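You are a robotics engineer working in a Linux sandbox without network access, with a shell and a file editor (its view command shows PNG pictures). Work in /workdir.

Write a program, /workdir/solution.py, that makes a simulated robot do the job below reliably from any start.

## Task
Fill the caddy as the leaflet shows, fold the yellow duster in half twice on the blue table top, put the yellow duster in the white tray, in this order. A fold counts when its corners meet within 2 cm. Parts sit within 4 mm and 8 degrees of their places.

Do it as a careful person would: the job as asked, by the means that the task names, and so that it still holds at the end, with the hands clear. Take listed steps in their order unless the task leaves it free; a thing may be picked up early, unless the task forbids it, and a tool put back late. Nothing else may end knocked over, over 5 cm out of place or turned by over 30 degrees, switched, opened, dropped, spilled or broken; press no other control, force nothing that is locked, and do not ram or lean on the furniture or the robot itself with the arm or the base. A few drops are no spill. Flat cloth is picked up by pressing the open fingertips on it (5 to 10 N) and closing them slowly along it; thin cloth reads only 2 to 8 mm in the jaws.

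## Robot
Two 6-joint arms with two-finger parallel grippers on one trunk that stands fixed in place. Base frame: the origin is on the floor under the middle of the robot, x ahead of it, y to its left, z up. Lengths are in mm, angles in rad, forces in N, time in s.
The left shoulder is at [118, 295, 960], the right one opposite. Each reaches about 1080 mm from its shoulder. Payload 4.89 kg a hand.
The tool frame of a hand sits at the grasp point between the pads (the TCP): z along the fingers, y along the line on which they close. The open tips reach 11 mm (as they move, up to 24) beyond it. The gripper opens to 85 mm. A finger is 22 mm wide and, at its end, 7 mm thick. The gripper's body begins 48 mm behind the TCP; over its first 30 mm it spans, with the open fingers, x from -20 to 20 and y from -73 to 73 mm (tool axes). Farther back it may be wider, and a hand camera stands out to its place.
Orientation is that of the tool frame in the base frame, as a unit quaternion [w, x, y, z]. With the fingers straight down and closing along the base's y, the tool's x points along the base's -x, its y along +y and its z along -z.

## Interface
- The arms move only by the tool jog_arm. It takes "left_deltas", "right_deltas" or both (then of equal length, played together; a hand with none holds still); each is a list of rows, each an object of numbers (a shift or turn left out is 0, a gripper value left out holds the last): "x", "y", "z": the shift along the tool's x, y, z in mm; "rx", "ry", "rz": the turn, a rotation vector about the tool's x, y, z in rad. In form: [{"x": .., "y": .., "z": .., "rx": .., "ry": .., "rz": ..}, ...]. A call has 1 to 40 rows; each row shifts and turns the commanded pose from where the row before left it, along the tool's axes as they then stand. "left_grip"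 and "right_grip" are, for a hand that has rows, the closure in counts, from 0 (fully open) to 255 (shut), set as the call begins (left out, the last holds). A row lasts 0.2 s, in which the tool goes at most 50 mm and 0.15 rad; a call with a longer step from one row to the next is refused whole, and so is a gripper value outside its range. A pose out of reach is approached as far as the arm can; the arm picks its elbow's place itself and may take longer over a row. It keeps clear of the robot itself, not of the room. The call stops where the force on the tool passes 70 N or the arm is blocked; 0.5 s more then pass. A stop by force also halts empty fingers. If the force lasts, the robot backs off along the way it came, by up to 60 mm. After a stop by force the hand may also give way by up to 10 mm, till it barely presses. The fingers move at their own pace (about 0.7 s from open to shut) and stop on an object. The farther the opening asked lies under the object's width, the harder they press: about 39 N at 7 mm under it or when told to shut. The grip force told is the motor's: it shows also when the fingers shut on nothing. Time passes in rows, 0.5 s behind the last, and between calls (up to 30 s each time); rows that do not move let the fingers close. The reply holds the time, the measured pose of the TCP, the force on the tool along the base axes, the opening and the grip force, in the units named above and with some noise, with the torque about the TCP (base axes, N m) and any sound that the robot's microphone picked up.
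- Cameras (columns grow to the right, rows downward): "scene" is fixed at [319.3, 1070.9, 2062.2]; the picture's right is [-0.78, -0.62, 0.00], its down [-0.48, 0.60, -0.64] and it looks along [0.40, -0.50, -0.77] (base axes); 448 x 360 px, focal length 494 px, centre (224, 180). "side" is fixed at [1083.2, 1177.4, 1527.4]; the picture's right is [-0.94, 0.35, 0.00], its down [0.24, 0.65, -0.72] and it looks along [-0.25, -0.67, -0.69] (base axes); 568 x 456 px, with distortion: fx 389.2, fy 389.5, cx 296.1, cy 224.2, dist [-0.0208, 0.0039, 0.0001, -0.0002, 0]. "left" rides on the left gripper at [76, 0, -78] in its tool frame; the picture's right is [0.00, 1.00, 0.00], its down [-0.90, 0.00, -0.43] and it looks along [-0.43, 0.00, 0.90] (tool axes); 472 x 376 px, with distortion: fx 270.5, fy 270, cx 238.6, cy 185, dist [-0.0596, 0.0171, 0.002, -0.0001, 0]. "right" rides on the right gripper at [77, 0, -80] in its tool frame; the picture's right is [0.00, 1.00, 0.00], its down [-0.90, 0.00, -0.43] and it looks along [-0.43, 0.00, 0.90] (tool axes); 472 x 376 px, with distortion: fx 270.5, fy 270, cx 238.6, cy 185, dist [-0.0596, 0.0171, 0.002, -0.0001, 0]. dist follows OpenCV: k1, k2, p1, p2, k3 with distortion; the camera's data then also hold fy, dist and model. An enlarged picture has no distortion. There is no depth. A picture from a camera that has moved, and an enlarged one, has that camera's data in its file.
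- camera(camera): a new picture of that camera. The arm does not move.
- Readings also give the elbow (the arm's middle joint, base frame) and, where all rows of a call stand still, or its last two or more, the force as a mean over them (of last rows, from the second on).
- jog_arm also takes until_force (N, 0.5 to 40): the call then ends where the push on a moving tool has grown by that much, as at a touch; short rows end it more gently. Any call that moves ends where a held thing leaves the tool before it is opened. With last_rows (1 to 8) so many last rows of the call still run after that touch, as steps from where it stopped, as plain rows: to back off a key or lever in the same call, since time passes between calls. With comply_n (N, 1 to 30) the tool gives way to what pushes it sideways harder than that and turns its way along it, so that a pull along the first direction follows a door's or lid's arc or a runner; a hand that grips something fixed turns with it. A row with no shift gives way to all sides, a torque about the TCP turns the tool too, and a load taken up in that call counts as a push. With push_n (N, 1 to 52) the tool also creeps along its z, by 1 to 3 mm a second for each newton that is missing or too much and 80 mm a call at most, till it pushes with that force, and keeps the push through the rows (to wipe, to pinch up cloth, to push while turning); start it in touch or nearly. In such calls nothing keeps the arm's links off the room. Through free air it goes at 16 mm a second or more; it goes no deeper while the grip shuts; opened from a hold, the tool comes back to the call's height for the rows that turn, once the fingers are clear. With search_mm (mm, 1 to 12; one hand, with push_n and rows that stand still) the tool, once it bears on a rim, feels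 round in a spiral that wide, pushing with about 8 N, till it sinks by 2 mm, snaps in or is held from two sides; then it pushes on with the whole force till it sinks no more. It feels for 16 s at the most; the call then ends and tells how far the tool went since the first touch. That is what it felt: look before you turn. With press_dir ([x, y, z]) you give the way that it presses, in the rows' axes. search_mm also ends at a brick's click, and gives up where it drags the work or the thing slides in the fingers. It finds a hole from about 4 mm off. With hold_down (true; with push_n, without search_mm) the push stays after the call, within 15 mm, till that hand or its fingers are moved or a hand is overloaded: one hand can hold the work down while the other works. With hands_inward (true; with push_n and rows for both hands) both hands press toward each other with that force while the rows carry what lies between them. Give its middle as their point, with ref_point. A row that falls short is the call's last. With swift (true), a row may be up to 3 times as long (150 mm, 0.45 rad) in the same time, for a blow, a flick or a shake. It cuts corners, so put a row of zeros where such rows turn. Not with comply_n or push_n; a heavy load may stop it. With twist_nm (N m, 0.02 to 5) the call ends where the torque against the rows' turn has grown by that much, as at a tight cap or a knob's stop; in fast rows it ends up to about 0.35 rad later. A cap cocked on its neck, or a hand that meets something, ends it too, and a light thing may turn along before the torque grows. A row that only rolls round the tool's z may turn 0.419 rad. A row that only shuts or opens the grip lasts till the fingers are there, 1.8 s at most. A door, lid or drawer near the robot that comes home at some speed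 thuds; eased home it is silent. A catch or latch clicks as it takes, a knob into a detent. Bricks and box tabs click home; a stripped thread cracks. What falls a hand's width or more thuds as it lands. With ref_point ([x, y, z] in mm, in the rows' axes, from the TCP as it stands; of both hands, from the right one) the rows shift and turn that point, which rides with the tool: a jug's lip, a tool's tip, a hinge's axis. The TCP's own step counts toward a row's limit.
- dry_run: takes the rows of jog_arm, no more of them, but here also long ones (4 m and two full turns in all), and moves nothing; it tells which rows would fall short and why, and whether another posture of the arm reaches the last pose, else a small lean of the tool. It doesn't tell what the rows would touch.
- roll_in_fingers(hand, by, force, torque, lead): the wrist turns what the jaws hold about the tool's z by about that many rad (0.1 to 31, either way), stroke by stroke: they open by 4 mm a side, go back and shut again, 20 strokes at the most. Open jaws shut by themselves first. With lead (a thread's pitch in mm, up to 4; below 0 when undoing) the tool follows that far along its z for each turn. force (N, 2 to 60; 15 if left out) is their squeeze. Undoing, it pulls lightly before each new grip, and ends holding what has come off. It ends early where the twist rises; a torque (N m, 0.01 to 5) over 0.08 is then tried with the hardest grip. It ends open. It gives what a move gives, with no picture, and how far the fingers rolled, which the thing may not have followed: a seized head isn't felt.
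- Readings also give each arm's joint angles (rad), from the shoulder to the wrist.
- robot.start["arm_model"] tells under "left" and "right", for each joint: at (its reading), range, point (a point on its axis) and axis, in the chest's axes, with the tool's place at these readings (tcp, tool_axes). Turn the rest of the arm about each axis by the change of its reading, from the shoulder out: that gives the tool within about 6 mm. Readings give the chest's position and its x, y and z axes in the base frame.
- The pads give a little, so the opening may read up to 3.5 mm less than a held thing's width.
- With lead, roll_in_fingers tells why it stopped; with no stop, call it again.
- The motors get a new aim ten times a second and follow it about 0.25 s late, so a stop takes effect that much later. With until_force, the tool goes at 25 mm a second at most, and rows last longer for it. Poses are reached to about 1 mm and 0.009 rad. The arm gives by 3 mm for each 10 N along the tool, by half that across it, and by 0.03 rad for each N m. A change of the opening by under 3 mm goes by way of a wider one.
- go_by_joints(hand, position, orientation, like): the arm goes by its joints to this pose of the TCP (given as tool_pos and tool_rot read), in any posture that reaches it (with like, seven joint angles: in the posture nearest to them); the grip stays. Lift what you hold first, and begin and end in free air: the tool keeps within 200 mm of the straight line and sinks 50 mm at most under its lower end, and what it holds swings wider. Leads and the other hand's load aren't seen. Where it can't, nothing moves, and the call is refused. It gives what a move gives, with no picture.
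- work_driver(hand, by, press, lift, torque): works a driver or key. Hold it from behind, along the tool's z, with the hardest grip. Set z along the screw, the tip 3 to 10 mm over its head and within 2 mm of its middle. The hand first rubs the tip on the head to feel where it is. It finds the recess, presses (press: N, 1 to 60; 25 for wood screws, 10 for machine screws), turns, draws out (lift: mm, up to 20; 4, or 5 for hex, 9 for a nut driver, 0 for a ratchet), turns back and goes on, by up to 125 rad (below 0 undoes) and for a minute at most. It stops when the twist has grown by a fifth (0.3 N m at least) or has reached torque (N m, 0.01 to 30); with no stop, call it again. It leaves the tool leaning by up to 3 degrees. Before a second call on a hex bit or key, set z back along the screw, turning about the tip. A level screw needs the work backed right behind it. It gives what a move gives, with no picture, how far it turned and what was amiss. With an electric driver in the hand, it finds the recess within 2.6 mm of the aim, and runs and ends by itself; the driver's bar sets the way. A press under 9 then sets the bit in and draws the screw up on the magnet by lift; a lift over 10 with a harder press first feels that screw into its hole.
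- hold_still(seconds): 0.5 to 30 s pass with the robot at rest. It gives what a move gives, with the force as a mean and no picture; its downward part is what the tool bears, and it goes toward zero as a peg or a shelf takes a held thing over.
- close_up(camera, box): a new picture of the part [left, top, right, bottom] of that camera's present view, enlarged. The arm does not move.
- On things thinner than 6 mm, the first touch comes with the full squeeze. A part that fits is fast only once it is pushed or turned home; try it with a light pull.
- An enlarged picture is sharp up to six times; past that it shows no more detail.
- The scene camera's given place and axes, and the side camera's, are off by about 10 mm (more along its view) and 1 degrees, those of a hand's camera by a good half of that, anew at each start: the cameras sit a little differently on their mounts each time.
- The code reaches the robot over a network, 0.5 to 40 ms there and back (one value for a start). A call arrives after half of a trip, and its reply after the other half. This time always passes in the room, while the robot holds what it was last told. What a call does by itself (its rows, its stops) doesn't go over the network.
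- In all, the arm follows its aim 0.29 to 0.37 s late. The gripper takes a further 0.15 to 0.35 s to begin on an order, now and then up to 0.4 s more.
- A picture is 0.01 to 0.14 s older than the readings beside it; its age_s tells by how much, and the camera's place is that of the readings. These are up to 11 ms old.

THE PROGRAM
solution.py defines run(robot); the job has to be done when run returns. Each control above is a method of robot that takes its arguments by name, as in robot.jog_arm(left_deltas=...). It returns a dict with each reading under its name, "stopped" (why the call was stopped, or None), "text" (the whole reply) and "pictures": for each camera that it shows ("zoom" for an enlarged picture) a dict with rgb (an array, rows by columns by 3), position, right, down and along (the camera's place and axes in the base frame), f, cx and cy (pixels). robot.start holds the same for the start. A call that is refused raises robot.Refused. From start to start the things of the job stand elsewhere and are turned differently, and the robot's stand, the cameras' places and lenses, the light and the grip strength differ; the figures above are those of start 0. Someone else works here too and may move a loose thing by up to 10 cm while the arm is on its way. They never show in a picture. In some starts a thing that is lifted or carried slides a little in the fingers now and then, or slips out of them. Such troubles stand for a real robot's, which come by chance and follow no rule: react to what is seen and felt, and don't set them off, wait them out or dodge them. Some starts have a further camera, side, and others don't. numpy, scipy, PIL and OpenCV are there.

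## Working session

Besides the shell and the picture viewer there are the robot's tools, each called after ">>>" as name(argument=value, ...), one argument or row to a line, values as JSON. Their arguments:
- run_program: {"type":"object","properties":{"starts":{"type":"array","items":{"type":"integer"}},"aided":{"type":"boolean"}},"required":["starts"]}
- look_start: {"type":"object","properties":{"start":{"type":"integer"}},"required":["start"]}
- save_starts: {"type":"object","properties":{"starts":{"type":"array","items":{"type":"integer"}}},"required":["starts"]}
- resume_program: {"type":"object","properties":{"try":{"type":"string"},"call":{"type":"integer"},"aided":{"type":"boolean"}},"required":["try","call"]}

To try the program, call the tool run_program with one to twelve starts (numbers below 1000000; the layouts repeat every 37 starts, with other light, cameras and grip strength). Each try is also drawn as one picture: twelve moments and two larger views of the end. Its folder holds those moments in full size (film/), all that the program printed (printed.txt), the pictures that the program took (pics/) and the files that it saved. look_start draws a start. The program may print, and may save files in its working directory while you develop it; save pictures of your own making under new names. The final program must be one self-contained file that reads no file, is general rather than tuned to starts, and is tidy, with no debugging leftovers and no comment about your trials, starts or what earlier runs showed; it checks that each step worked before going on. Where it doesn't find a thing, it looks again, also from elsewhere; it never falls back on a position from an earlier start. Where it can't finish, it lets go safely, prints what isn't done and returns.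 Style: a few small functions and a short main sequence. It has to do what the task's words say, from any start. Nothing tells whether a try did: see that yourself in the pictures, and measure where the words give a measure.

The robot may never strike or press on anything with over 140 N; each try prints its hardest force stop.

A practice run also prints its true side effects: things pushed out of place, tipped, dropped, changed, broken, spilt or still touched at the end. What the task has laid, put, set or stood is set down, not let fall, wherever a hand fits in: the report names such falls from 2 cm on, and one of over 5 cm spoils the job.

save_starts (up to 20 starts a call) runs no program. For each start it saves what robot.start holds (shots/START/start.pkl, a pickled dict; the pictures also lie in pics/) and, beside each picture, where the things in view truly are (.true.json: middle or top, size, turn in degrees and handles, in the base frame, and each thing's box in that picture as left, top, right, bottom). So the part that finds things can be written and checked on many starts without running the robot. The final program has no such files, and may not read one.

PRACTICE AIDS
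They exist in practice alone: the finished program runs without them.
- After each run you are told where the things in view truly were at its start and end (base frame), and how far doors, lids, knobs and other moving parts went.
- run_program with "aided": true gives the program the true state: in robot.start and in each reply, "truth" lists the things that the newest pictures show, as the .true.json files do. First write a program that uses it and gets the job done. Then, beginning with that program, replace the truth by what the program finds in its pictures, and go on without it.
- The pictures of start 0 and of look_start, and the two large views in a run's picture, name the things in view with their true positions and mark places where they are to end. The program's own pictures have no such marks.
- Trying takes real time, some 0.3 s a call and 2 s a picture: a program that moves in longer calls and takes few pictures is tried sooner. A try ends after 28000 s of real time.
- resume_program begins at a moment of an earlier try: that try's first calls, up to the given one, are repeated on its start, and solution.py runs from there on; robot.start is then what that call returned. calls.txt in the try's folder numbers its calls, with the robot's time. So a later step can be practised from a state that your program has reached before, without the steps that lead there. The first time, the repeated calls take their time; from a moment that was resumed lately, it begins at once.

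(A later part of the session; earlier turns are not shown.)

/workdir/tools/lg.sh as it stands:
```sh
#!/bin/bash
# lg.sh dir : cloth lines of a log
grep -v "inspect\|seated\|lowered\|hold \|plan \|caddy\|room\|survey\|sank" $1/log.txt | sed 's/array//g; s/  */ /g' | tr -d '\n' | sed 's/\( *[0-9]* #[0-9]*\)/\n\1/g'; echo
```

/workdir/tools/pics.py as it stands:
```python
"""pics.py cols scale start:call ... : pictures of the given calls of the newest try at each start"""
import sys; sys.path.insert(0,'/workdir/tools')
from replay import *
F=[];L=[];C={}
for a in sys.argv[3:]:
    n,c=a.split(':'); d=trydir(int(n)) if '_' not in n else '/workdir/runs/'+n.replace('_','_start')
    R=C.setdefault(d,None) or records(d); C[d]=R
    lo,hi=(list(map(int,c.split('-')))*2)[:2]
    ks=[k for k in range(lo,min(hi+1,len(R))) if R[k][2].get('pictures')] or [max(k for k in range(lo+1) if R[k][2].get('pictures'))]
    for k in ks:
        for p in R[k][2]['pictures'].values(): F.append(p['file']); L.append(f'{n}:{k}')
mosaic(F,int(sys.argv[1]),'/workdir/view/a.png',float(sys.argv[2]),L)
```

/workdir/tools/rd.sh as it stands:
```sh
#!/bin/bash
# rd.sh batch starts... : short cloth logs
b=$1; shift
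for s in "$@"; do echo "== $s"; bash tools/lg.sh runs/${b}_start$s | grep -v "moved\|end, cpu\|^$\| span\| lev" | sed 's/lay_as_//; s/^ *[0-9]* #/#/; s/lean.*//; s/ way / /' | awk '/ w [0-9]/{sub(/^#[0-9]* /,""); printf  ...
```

```bash
cd /workdir && bash tools/rd.sh 036 17 6 28 4 9 12; grep -h " lev" runs/036_start*/log.txt | sed 's/^ *[0-9]* //' | tr '\n' ' ' | sed 's/  */ /g; s/lev //g' | cut -c1-2500
```

```text
== 17
#45 variant 1 ['tilt'] 45
#52 SEE 0.24 [167. 216.] rag 54 [-109,-34,1 -65,-101,23 -234,-62,1 -221,30,1]
#53 triangle rl [-69,-90 -213,15] [24,-183 -262,103]  w 1.9/37 2.0/37
#75 SEE 0.49 [234. 427.] rag 154 TRI [-270,-199,1 34,-177,26 -272,-172,4 -258,123,3]
#76 sheet rl [28,-174 -241,-196] [-65,-170 -65,90]  w 2.1/37 1.9/37
#95 slide r [-175,-40] [-50,-40] 
#115 SEE 0.75 [313. 315.] rag 18 [-25,110,8 41,-128,1 -273,-187,2 -235,132,3] [211 247 320 321]
#116 sheet rl [-261,-148 -234,83] [-65,-159 -65,79]  w 2.4/37 2.4/37
#133 slide r [-175,-40] [-50,-40] 
#149 SEE 0.87 [330. 335.] rag 23 [-315,139,1 -283,-185,4 51,-146,7 -99,135,34] [219 325 336 319]
#150 sheet rl [-270,-141 -301,111] [-65,-159 -65,79]  w 2.6/37 2.4/37
#167 slide r [-175,-40] [-50,-40] 
#187 SEE 0.85 [325. 328.] rag 14 [-52,111,18 43,-196,10 -283,-209,1 -264,119,6] [213 321 326 329]
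#188 sheet rl [-269,-162 -261,76] [-65,-159 -65,79]  w 2.2/37 2.3/37
#205 slide r [-175,-40] [-50,-40] 
#222 SEE 0.95 [333. 336.] rag 24 [-264,150,8 -293,-178,7 34,-213,12 14,119,1] [280 329 329 332]
#223 sheet rl [-278,-137 -256,106] [-65,-159 -65,79]  w 2.4/38 2.4/37
#240 slide r [-175,-40] [-50,-40] 
#258 SEE 0.85 [321. 336.] rag 15 [-52,117,13 41,-187,9 -281,-215,1 -276,116,10] [224 318 324 332]
#259 sheet rl [-268,-169 -268,72] [-65,-159 -65,79]  w 1.8/37 2.5/37
#276 slide r [-175,-40] [-50,-40] 
#296 SEE 0.92 [334. 334.] rag 22 [-267,152,5 -291,-176,12 35,-209,13 -4,116,1] [265 328 328 328]
#297 sheet rl [-277,-136 -257,109] [-65,-159 -65,79]  w 2.3/37 2.5/37
#314 slide r [-175,-40] [-50,-40] 
#334 SEE 0.88 [326. 334.] rag 15 [-37,114,16 46,-200,9 -283,-215,1 -269,111,19] [232 325 329 327]
== 6
#45 variant 0 ['pleat'] 23
#52 SEE 0.24 [166. 216.] rag 53 [-111,-34,1 -66,-101,23 -235,-63,1 -221,30,1]
#53 triangle rl [-70,-90 -213,15] [24,-187 -262,99]  w 2.1/25 1.6/24
#75 SEE 0.46 [295. 326.] rag 209 TRI [-267,-199,1 48,-184,6 -271,-194,3 -252,75,1]
#76 sheet rl [-253,-197 -280,43] [-125,-173 -125,85]  w 3.0/25 3.4/10
#94 slide r [-235,-44] [-50,-44] 
#111 SEE 0.47 [237. 406.] rag 152 TRI [29,-160,17 -263,-119,8 59,-160,18 16,108,10]
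#112 sheet rl [12,-157 -246,-116] [-125,-174 -125,86]  w 5.6/14 3.3/25
#130 slide r [-235,-44] [-50,-44] 
#149 SEE 0.42 [256. 318.] rag 119 [91,-189,1 -20,39,38 64,-225,1 -213,-133,2]
#150 triangle rl [79,-179 -192,-158] [24,-187 -262,99]  w 2.3/24 3.7/24
#162 !! a move fell short
#168 put_down r [12,-216] [38,-201] 
#180 SEE 0.23 [153. 262.] rag 97 [23,-215,20 7,-92,1 15,-159,59 -118,-36,2]
#180 !! the hands cannot get to the duster
#190 SEE 0.23 [153. 262.] rag 98 [23,-215,20 7,-92,1 15,-159,59 -118,-36,2]
#190 !! the hands cannot get to the duster
#200 SEE 0.23 [153. 262.] rag 97 [23,-215,20 7,-92,1 15,-159,59 -118,-36,2]
#200 !! the hands cannot get to the duster
== 28
#45 variant 4 ['pleat tilt'] 23
#52 SEE 0.24 [167. 216.] rag 53 [-110,-35,1 -65,-101,23 -234,-63,1 -221,30,1]
#53 triangle rl [-70,-91 -213,15] [24,-183 -262,103]  w 1.7/38 2.3/38
#75 SEE 0.49 [309. 312.] rag 206 TRI [-271,-198,1 30,-176,27 -271,-174,4 -246,91,1]
#76 sheet rl [25,-174 -240,-195] [-65,-170 -65,90]  w 1.9/38 2.4/7
#95 slide r [-175,-40] [-50,-40] 
#112 SEE 0.73 [276. 327.] rag 46 [38,104,3 65,-146,4 -263,-86,1 -228,125,24] [268 251 333 215]
#113 sheet rl [-252,-119 -226,110] [-65,-181 -65,101]  w 4.6/38 2.1/37
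#130 slide r [-175,-40] [-50,-40] 
#146 SEE 0.84 [277. 338.] rag 8 [-289,104,1 -293,-120,6 24,-127,18 47,92,9] [337 224 318 221]
#147 sheet rl [-276,-145 -275,80] [-65,-181 -65,101]  w 2.6/38 2.0/39
#164 slide r [-175,-40] [-50,-40] 
#184 SEE 0.80 [279. 336.] rag 11 [47,94,14 39,-131,10 -296,-117,1 -278,106,3] [326 226 335 224]
#185 sheet rl [-277,-144 -262,86] [-65,-181 -65,101]  w 4.0/39 2.8/38
#202 slide r [-175,-40] [-50,-40] 
#220 SEE 0.84 [278. 340.] rag 8 [-295,106,5 -302,-122,8 22,-128,15 28,88,12] [323 228 325 216]
#221 sheet rl [-283,-145 -280,81] [-65,-181 -65,101]  w 6.8/30 1.8/38
#238 slide r [-175,-40] [-50,-40] 
#255 SEE 0.81 [281. 332.] rag 7 [50,92,16 33,-131,6 -299,-104,1 -262,118,1] [313 224 333 225]
#256 sheet rl [-280,-128 -254,101] [-65,-181 -65,101]  w 9.6/38 2.3/38
#273 slide r [-175,-40] [-50,-40] 
#289 SEE 0.84 [279. 334.] rag 4 [-293,98,1 -290,-124,3 27,-126,15 26,99,13] [319 221 316 226]
#290 sheet rl [-275,-150 -278,76] [-65,-181 -65,101]  w 3.3/38 2.4/38
#307 slide r [-175,-40] [-50,-40] 
#327 SEE 0.82 [280. 333.] rag 9 [28,105,15 29,-118,16 -293,-131,1 -289,93,1] [317 223 322 224]
== 4
#45 variant 3 ['none'] 23
#52 SEE 0.24 [166. 216.] rag 57 [-110,-33,1 -66,-100,23 -231,-59,1 -223,31,1]
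#53 triangle rl [-70,-90 -214,16] [24,-179 -262,107] 
#65 !! the fingers took [2.4, 0.0] mm of the duster
#75 SEE 0.26 [173. 230.] rag 66 [-99,-40,1 -56,-96,19 -228,-54,1 -233,40,1]
#76 triangle rl [-64,-90 -224,28] [24,-179 -262,107]  w 3.0/24 2.0/23
#98 SEE 0.47 [227. 432.] rag 148 TRI [-255,-207,2 38,-193,17 -270,-184,6 -262,116,1]
#99 sheet rl [-240,-203 -267,84] [-80,-188 -80,116]  w 1.5/23 3.1/24
#116 slide r [-190,-36] [-50,-36] 
#136 SEE 0.69 [286. 328.] rag 14 [43,-160,9 -279,-92,4 -191,-20,1 52,124,30] [284 329 114 284]
#137 sheet rl [28,-143 -254,-85] [-80,-177 -80,105]  w 2.4/23 2.3/23
#154 slide r [-190,-36] [-50,-36] 
#172 SEE 1.01 [332. 339.] rag 13 F0 [28,-202,4 21,131,14 -310,130,1 -300,-199,1] [328 333 331 329]
#173 fold rl [1,-34 -287,-35] [-125,-179 -125,107]  w 2.7/3 2.7/9
#194 SEE 0.50 [167. 334.] rag 10 F1 [-263,-201,6 -264,-199,1 -247,137,1 -254,125,1] GAPS 5 14
#195 fold rl [-119,-37 -237,-32] [-145,-94 -145,22]  w 3.7/23 4.3/23
#218 SEE 0.25 [168. 171.] rag 7 F2 [-281,49,7 -278,49,3 -278,45,1 -259,55,4] SPREAD 23
#221 tray [-110,-435,22] corners in it [[-315, 405], [-313, 406], [-311, 403], [-297, 418]]
#222 put_in_tray r [-136,-37] [-61,-452]  w 8.9/20
#245 SEE 0.30 [171. 288.] rag 98 [-144,-325,8 -318,-458,-2 -274,-479,4 -188,-358,19] GAPS 49 55
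#245 !! the hands cannot get to the duster
#255 SEE 0.31 [174. 270.] rag 83 [-144,-325,8 -318,-458,-2 -274,-479,4 -188,-358,19] GAPS 49 55
== 9
#49 stop: stopped in row 3 (right hand): the held thing left the tool; the commanded pose is now the measured one
#51 variant 2 ['pleat'] 45
#58 SEE 0.24 [167. 216.] rag 53 [-110,-34,1 -66,-101,23 -234,-62,1 -221,30,1]
#59 triangle rl [-70,-90 -213,15] [24,-183 -262,103]  w 2.2/29 1.5/29
#81 SEE 0.46 [226. 422.] rag 148 TRI [-264,-197,2 43,-179,17 -263,-192,6 -247,67,1]
#82 sheet rl [-251,-194 -284,33] [-80,-169 -80,89]  w 2.1/30 2.8/7
#100 slide r [-190,-40] [-50,-40] 
#120 SEE 0.44 [257. 329.] rag 184 [43,-140,17 -266,-101,11 62,-133,1 9,95,4]
#121 triangle rl [51,91 -253,-98] [24,-183 -262,103]  w 2.8/29 2.5/29
#143 SEE 0.44 [272. 324.] rag 198 TRI [-233,-198,15 -246,109,18 -204,-209,1 4,-130,12]
#144 sheet rl [-234,-169 -238,99] [-80,-170 -80,90]  w 2.1/29 2.6/30
#162 slide r [-190,-40] [-50,-40] 
#182 SEE 0.99 [335. 335.] rag 7 F0 [54,-205,16 37,123,13 -284,112,1 -274,-210,2] [328 328 321 322]
#183 fold rl [26,-43 -256,-51] [-125,-180 -125,100]  w 3.2/29 2.9/10
#208 SEE 0.49 [166. 339.] rag 12 F1 [-262,-202,7 -262,-198,1 -242,137,1 -247,129,4] GAPS 7 9
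#209 fold rl [-121,-39 -236,-34] [-145,-96 -145,16]  w 5.3/5 5.3/3
#234 SEE 0.25 [167. 167.] rag 6 F2 [-284,43,9 -281,40,3 -281,43,1 -263,49,1] SPREAD 22
#237 tray [-75,-391,22] corners in it [[-270, 399], [-267, 397], [-267, 400], [-251, 409]]
#238 put_in_tray r [-136,-39] [-23,-399]  w 3.6/29
#261 SEE 0.25 [170. 174.] rag 10 F2 [-143,-308,16 -163,-325,12 -160,-318,9 -156,-312,5] SPREAD 26
#264 tray [-75,-392,22] corners in it [[-73, -80], [-53, -97], [-61, -95], [-67, -92]]
== 12
#52 variant 5 ['tilt'] 45
#59 SEE 0.24 [167. 216.] rag 54 [-110,-33,1 -66,-101,23 -234,-62,1 -221,30,1]
#60 triangle rl [-70,-91 -213,15] [24,-175 -262,111]  w 2.0/23 1.6/23
#82 SEE 0.47 [226. 428.] rag 154 TRI [-259,-189,1 36,-173,30 -269,-179,3 -246,86,1]
#83 sheet rl [-246,-188 -273,83] [-80,-184 -80,120]  w 2.4/22 2.9/22
#100 slide r [-190,-32] [-50,-32] 
#118 SEE 0.47 [237. 405.] rag 148 TRI [2,-161,5 -262,-112,1 66,-149,1 28,125,15]
#119 sheet rl [16,-151 -243,-107] [-80,-162 -80,98]  w 3.7/7 10.2/22
#138 slide r [-190,-32] [-50,-32] 
#158 SEE 0.36 [240. 347.] rag 136 [50,-152,34 -8,105,1 3,-176,14 -224,-136,12]
#159 triangle rl [0,94 -195,-153] [24,-175 -262,111]  w 3.2/22 2.8/22
#181 SEE 0.45 [238. 397.] rag 141 TRI [-250,-181,1 48,-138,2 -247,-108,21 -211,117,10]
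#182 sheet rl [-249,-151 -229,115] [-80,-162 -80,98] 
#195 !! the fingers took [0.4, 7.6] mm of the duster
#205 SEE 0.45 [238. 382.] rag 131 [-246,-172,1 48,-112,2 -254,-102,8 -212,119,4]
#206 triangle rl [35,-118 -230,119] [24,-175 -262,111]  w 2.9/22 3.1/22
#228 SEE 0.50 [307. 316.] rag 207 TRI [-272,-192,1 33,-152,2 -252,-158,7 -240,111,2]
#229 sheet rl [-258,-191 -269,89] [-80,-184 -80,120]  w 2.3/23 3.7/22
#246 slide r [-190,-32] [-50,-32] 
#263 SEE 0.65 [266. 321.] rag 35 [27,-141,7 -269,-86,9 -226,156,1 13,133,3] [275 301 246 241]
#264 sheet rl [-257,-55 -236,102] [-80,-151 -80,87]  w 8.2/22 11.3/22
#281 slide r [-190,-32] [-50,-32] 
#301 SEE 0.88 [321. 345.] rag 21 [-302,-162,1 26,-158,1 27,155,3 -297,99,2] [262 327 313 329]
#153 0.07/7.3 -0.28/6.6 #154 0.03/6.0 0.01/8.2 #176 -0.00/9.6 0.02/7.0 #199 0.22/7.2 #200 0.21/7.9 #201 0.18/6.6 #202 0.34/8.8 #203 0.25/8.9 #105 -0.14/7.7 #106 0.08/7.9 #107 -0.01/8.1 #143 -0.32/7.0 #144 -0.10/7.5 #145 -0.09/7.9 #146 0.05/8.0 #147 0.03/8.0 #251 -0.05/8.9 #252 -0.01/8.3 #286 0.05/8.4 #287 -0.11/8.8 #288 -0.06/8.7 #289 0.13/8.5 #290 -0.01/6.7 #100 -0.17/8.6 #101 -0.06/7.7 #102 0.13/7.0 #103 0.13/8.9 #104 -0.04/8.0 #138 0.00/7.7 #172 -0.11/7.6 #173 -0.12/8.5 #174 0.10/7.3 #175 0.05/7.7 #176 -0.09/10.8 #210 -0.07/7.6 #211 -0.02/8.0 #245 -0.06/7.9 #246 -0.04/7.6 #247 -0.01/7.5 #281 -0.13/8.9 #282 -0.13/8.8 #283 0.08/8.2 #284 0.05/8.1 #285 -0.01/9.1 #319 -0.09/7.2 #320 -0.06/7.8 #321 -0.11/8.0 #322 0.18/7.8 #323 0.01/7.6 #99 -0.04/7.7 #133 0.06/8.3 #134 0.04/8.7 #153 0.12/7.1 0.08/8.6 #154 0.12/7.9 0.12/8.7 #155 0.01/7.8 -0.13/7.6 #156 -0.03/8.6 0.06/7.8 #157 -0.04/8.5 0.06/8.7 #218 -0.17/5.8 #219 -0.00/8.6 #253 -0.19/7.4 #254 -0.03/6.7 #288 -0.02/8.0 #99 0.13/7.6 #100 -0.07/7.7 #101 -0.11/7.9 #102 0.10/7.3 #103 0.06/8.0 #137 -0.01/7.6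 #156 0.19/8.4 0.07/6.6 #157 0.02/7.7 0.03/7.6 #265 0.20/7.8 #266 0.05/7.5 #267 -0.04/7.5 #268 -0.08/8.6 #269 0.07/6.8 #100 0.07/8.3 #101 -0.03/9.3 #135 -0.02/6.7 #169 -0.10/7.6 #170 -0.07/7.1 #171 -0.09/7.6 #172 0.08/7.7 #173 0.03/7.5 #207 -0.06/7.9 #208 -0.06/7.1 #209 -0.02/7.3 #243 0.05/7.1 #244 -0.01/7.1 #278 -0.03/7.4 #312 -0.15/6.4 #313 -0.08/8.0 #314 0.11/7.5 #315 -0.04/9.2 #316 -0.01/7.1 #121 -0.15/8.6 #122 -0.11/8.2 #123 -0.10/7.5 #124 0.18/7.7 #125 -0.01/8.6 #159 -0.04/8.0 #160 0.05/8.2 #161 0.01/8.8 #180 0.01/8.4 0.04/7.3 #202 -0.11/8.6 0.08/7.7 #203 0.07/8.5 0.09/7.7 #204 0.04/7.8 0.01/7.0 #227 -0.14/6.6 #228 -0.19/8.7 #229 -0.17/7.1 #230 -0.16/7.7 #231 -0.18/7.5 #99 -0.18/6.3 #100 0.01/6.5 #135 -0.35/7.7 #136 -0.34/9.0 #137 0.11/10.0 #138 -0.01/6.8 #131 -0.21/7.7 0.01/8.1 #132 -0.01/6.6 -0.01/7.9 #105 -0.16/7.8 #106 -0.08/7.3 #107 0.13/8.2 #108 0.05/8.9 #109 0.00/8.5 #167 -0.11/8.0 #168 -0.05/7.2 #169 -0.08/7.5 #170 0.09/8.0 #171 0.07/8.1 #190 -0.07/8.2 0.00/7.5 #191 -0.04/7.8 0.04/7.3 #192 -0.05/7.8 0.02/7.5 #193 0.10/6.4 0.05/8.0 #194 0.08/6.4 -0.15/7.7 #216 -0.17/7.6 0.08/6.2 #217 -0.01/11.1 0.04/7.2 #218 0.02/8.0 0.05/8.6 #219 0.00/7.6 0.05/8.7 #220 -0.00/7.5 0.04/8.3 #243 -0.22/6.2 #244 -0.25/6.8 #245 -0.25/8.1 #246 -0.32/9.3 #247 -0.24/8.5 
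```

```bash
cd /workdir
python3 tools/pics.py 5 0.8 036_34:129 036_34:152 036_34:175 036_34:198 036_34:221 036_28:112 036_28:146 036_28:184 036_17:115 036_17:149 036_7:123 036_7:146 036_20:145 036_20:171 036_22:171 036_10:145 036_10:168 036_10:190 036_10:217 036_9:261
```

```text
(no output)
```

View /workdir/view/a.png

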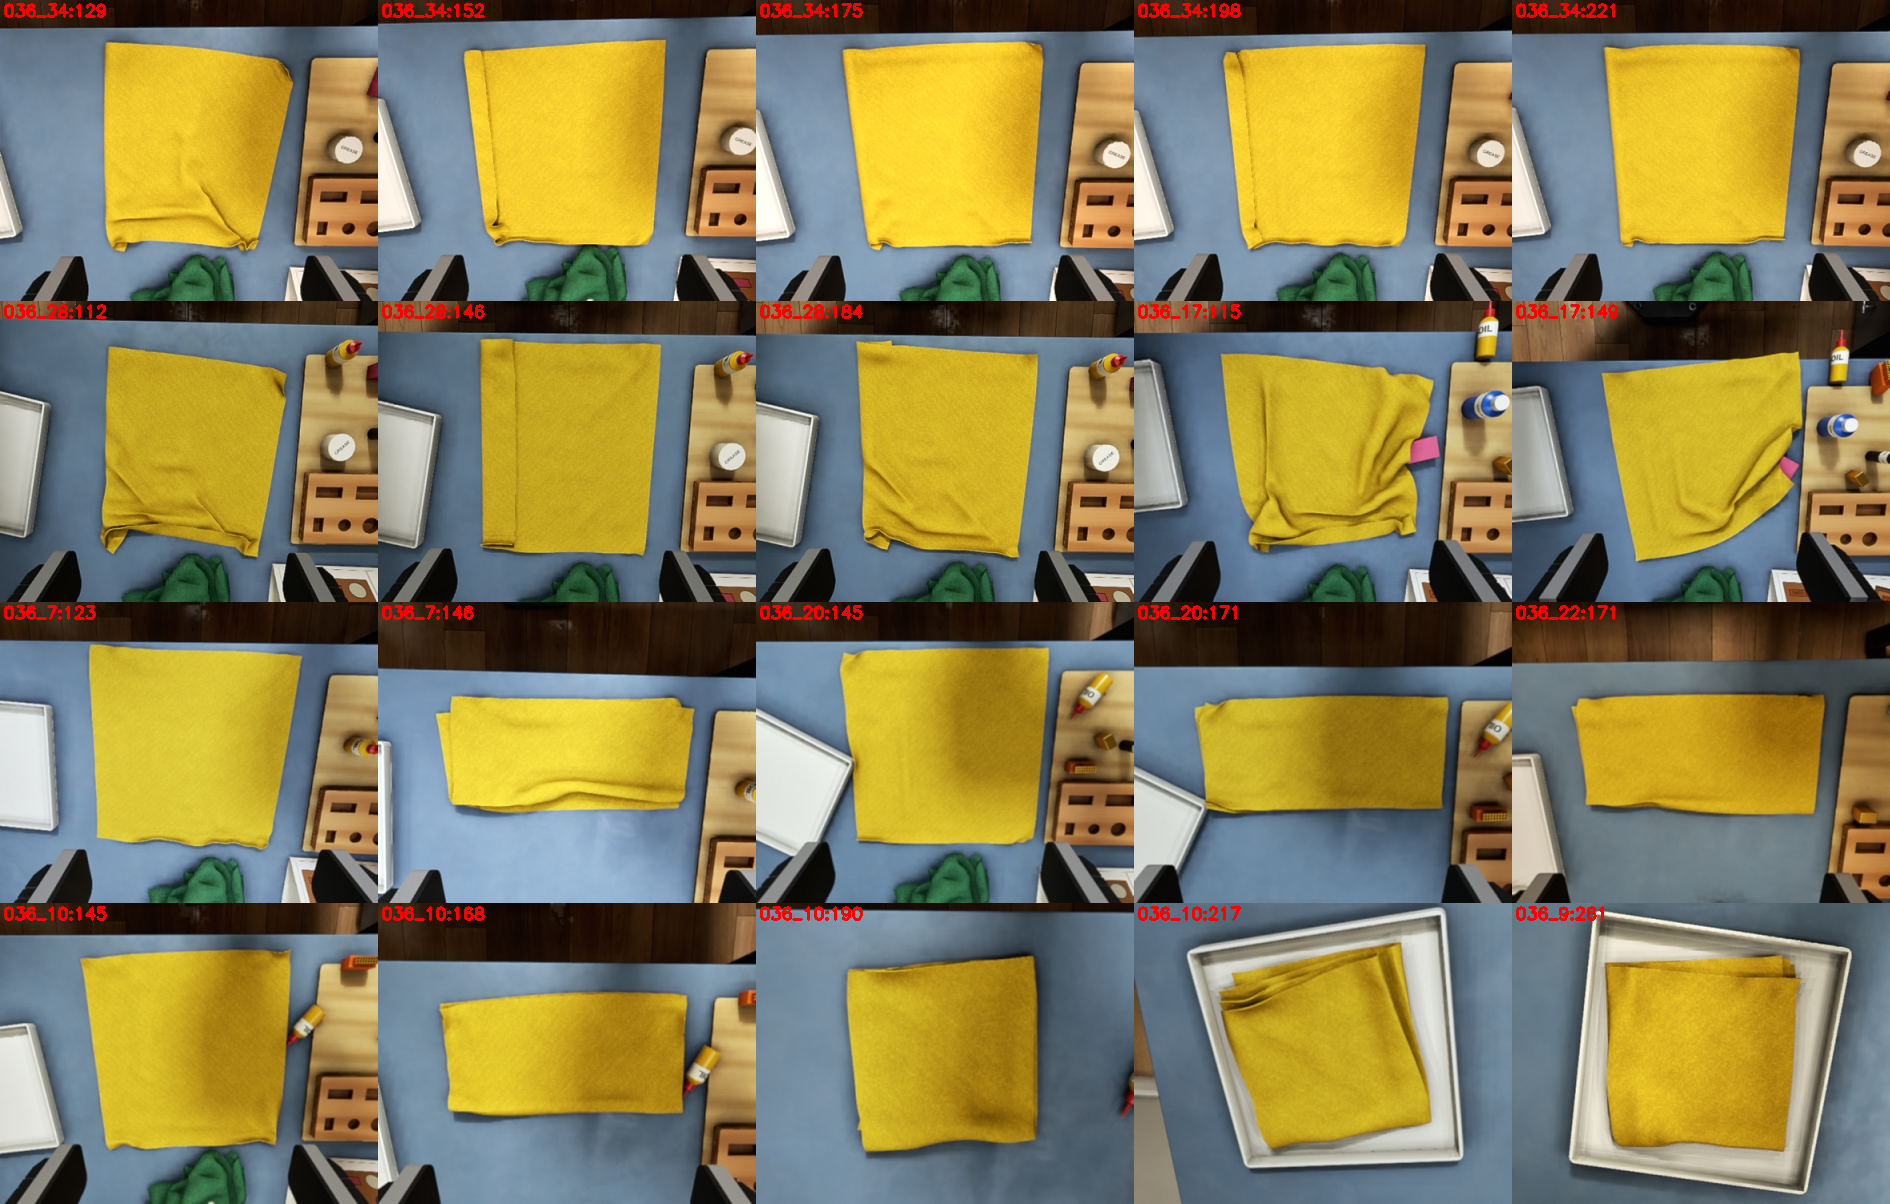

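```bash
cd /workdir && python3 tools/pics.py 5 0.8 035_7:100 035_7:124 035_7:148 035_7:171 035_15:100 035_20:110 035_20:144 035_20:177 035_22:110 035_10:100 035_17:144 035_17:178 035_17:211 036_22:114 036_20:110 035_9:150 035_9:184 035_9:217 036_7:100 036_15:100; for s in 7 20 17 9; do bash tools/rd.sh 035 $s | grep -A1 "SEE 0.[789]" | grep -v "^--"; done | cut -c1-125
```

```text
#100 SEE 0.89 [303. 337.] rag 17 [43,113,21 46,-153,5 -289,-126,0 -254,133,21] [298 266 335 262]
#101 sheet lr [-269,-142 12,-156] [60,105 60,-177]  w 2.8/5 2.4/32
#124 SEE 0.89 [295. 334.] rag 8 [-242,-219,0 6,-193,11 -4,123,2 -252,106,7] [326 250 316 248]
#125 sheet lr [18,98 36,-180] [60,105 60,-177]  w 2.6/14 3.1/32
#148 SEE 0.87 [299. 333.] rag 12 [-243,-211,0 12,-187,6 18,126,7 -243,115,7] [326 256 313 261]
#149 sheet lr [-236,99 -233,-188] [60,105 60,-177]  w 2.1/32 2.6/33
#110 SEE 0.88 [290. 338.] rag 14 [41,138,20 43,-107,1 -294,-97,1 -271,141,12] [312 246 337 239]
#111 sheet lr [14,-128 -271,-128] [-20,121 -20,-161]  w 2.5/38 2.6/38
#144 SEE 0.85 [287. 339.] rag 12 [-223,160,5 0,143,1 -10,-187,1 -232,-159,13] [319 224 330 224]
#145 sheet lr [-214,136 -229,-146] [-20,121 -20,-161]  w 2.7/39 1.8/38
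#144 SEE 0.88 [290. 338.] rag 9 [35,-210,11 41,52,8 -290,43,3 -286,-196,9] [322 262 332 239]
#145 sheet rl [20,62 -266,67] [-65,-181 -65,101]  w 3.0/37 9.6/32
#178 SEE 0.90 [298. 336.] rag 9 [-251,-216,7 26,-201,21 2,128,3 -253,106,9] [322 278 330 256]
#179 sheet rl [-239,-196 -248,90] [-65,-181 -65,101]  w 2.2/37 2.8/10
#150 SEE 0.89 [291. 337.] rag 7 [54,-195,9 32,72,20 -282,53,3 -274,-196,6] [328 268 315 249]
#151 sheet rl [26,80 -260,75] [-80,-181 -80,101]  w 3.3/29 3.4/29
#184 SEE 0.90 [296. 340.] rag 6 [-241,-221,6 27,-187,21 14,125,13 -252,106,7] [327 271 312 267]
#185 sheet rl [-227,-198 -242,86] [-80,-181 -80,101]  w 2.3/29 2.3/29
```

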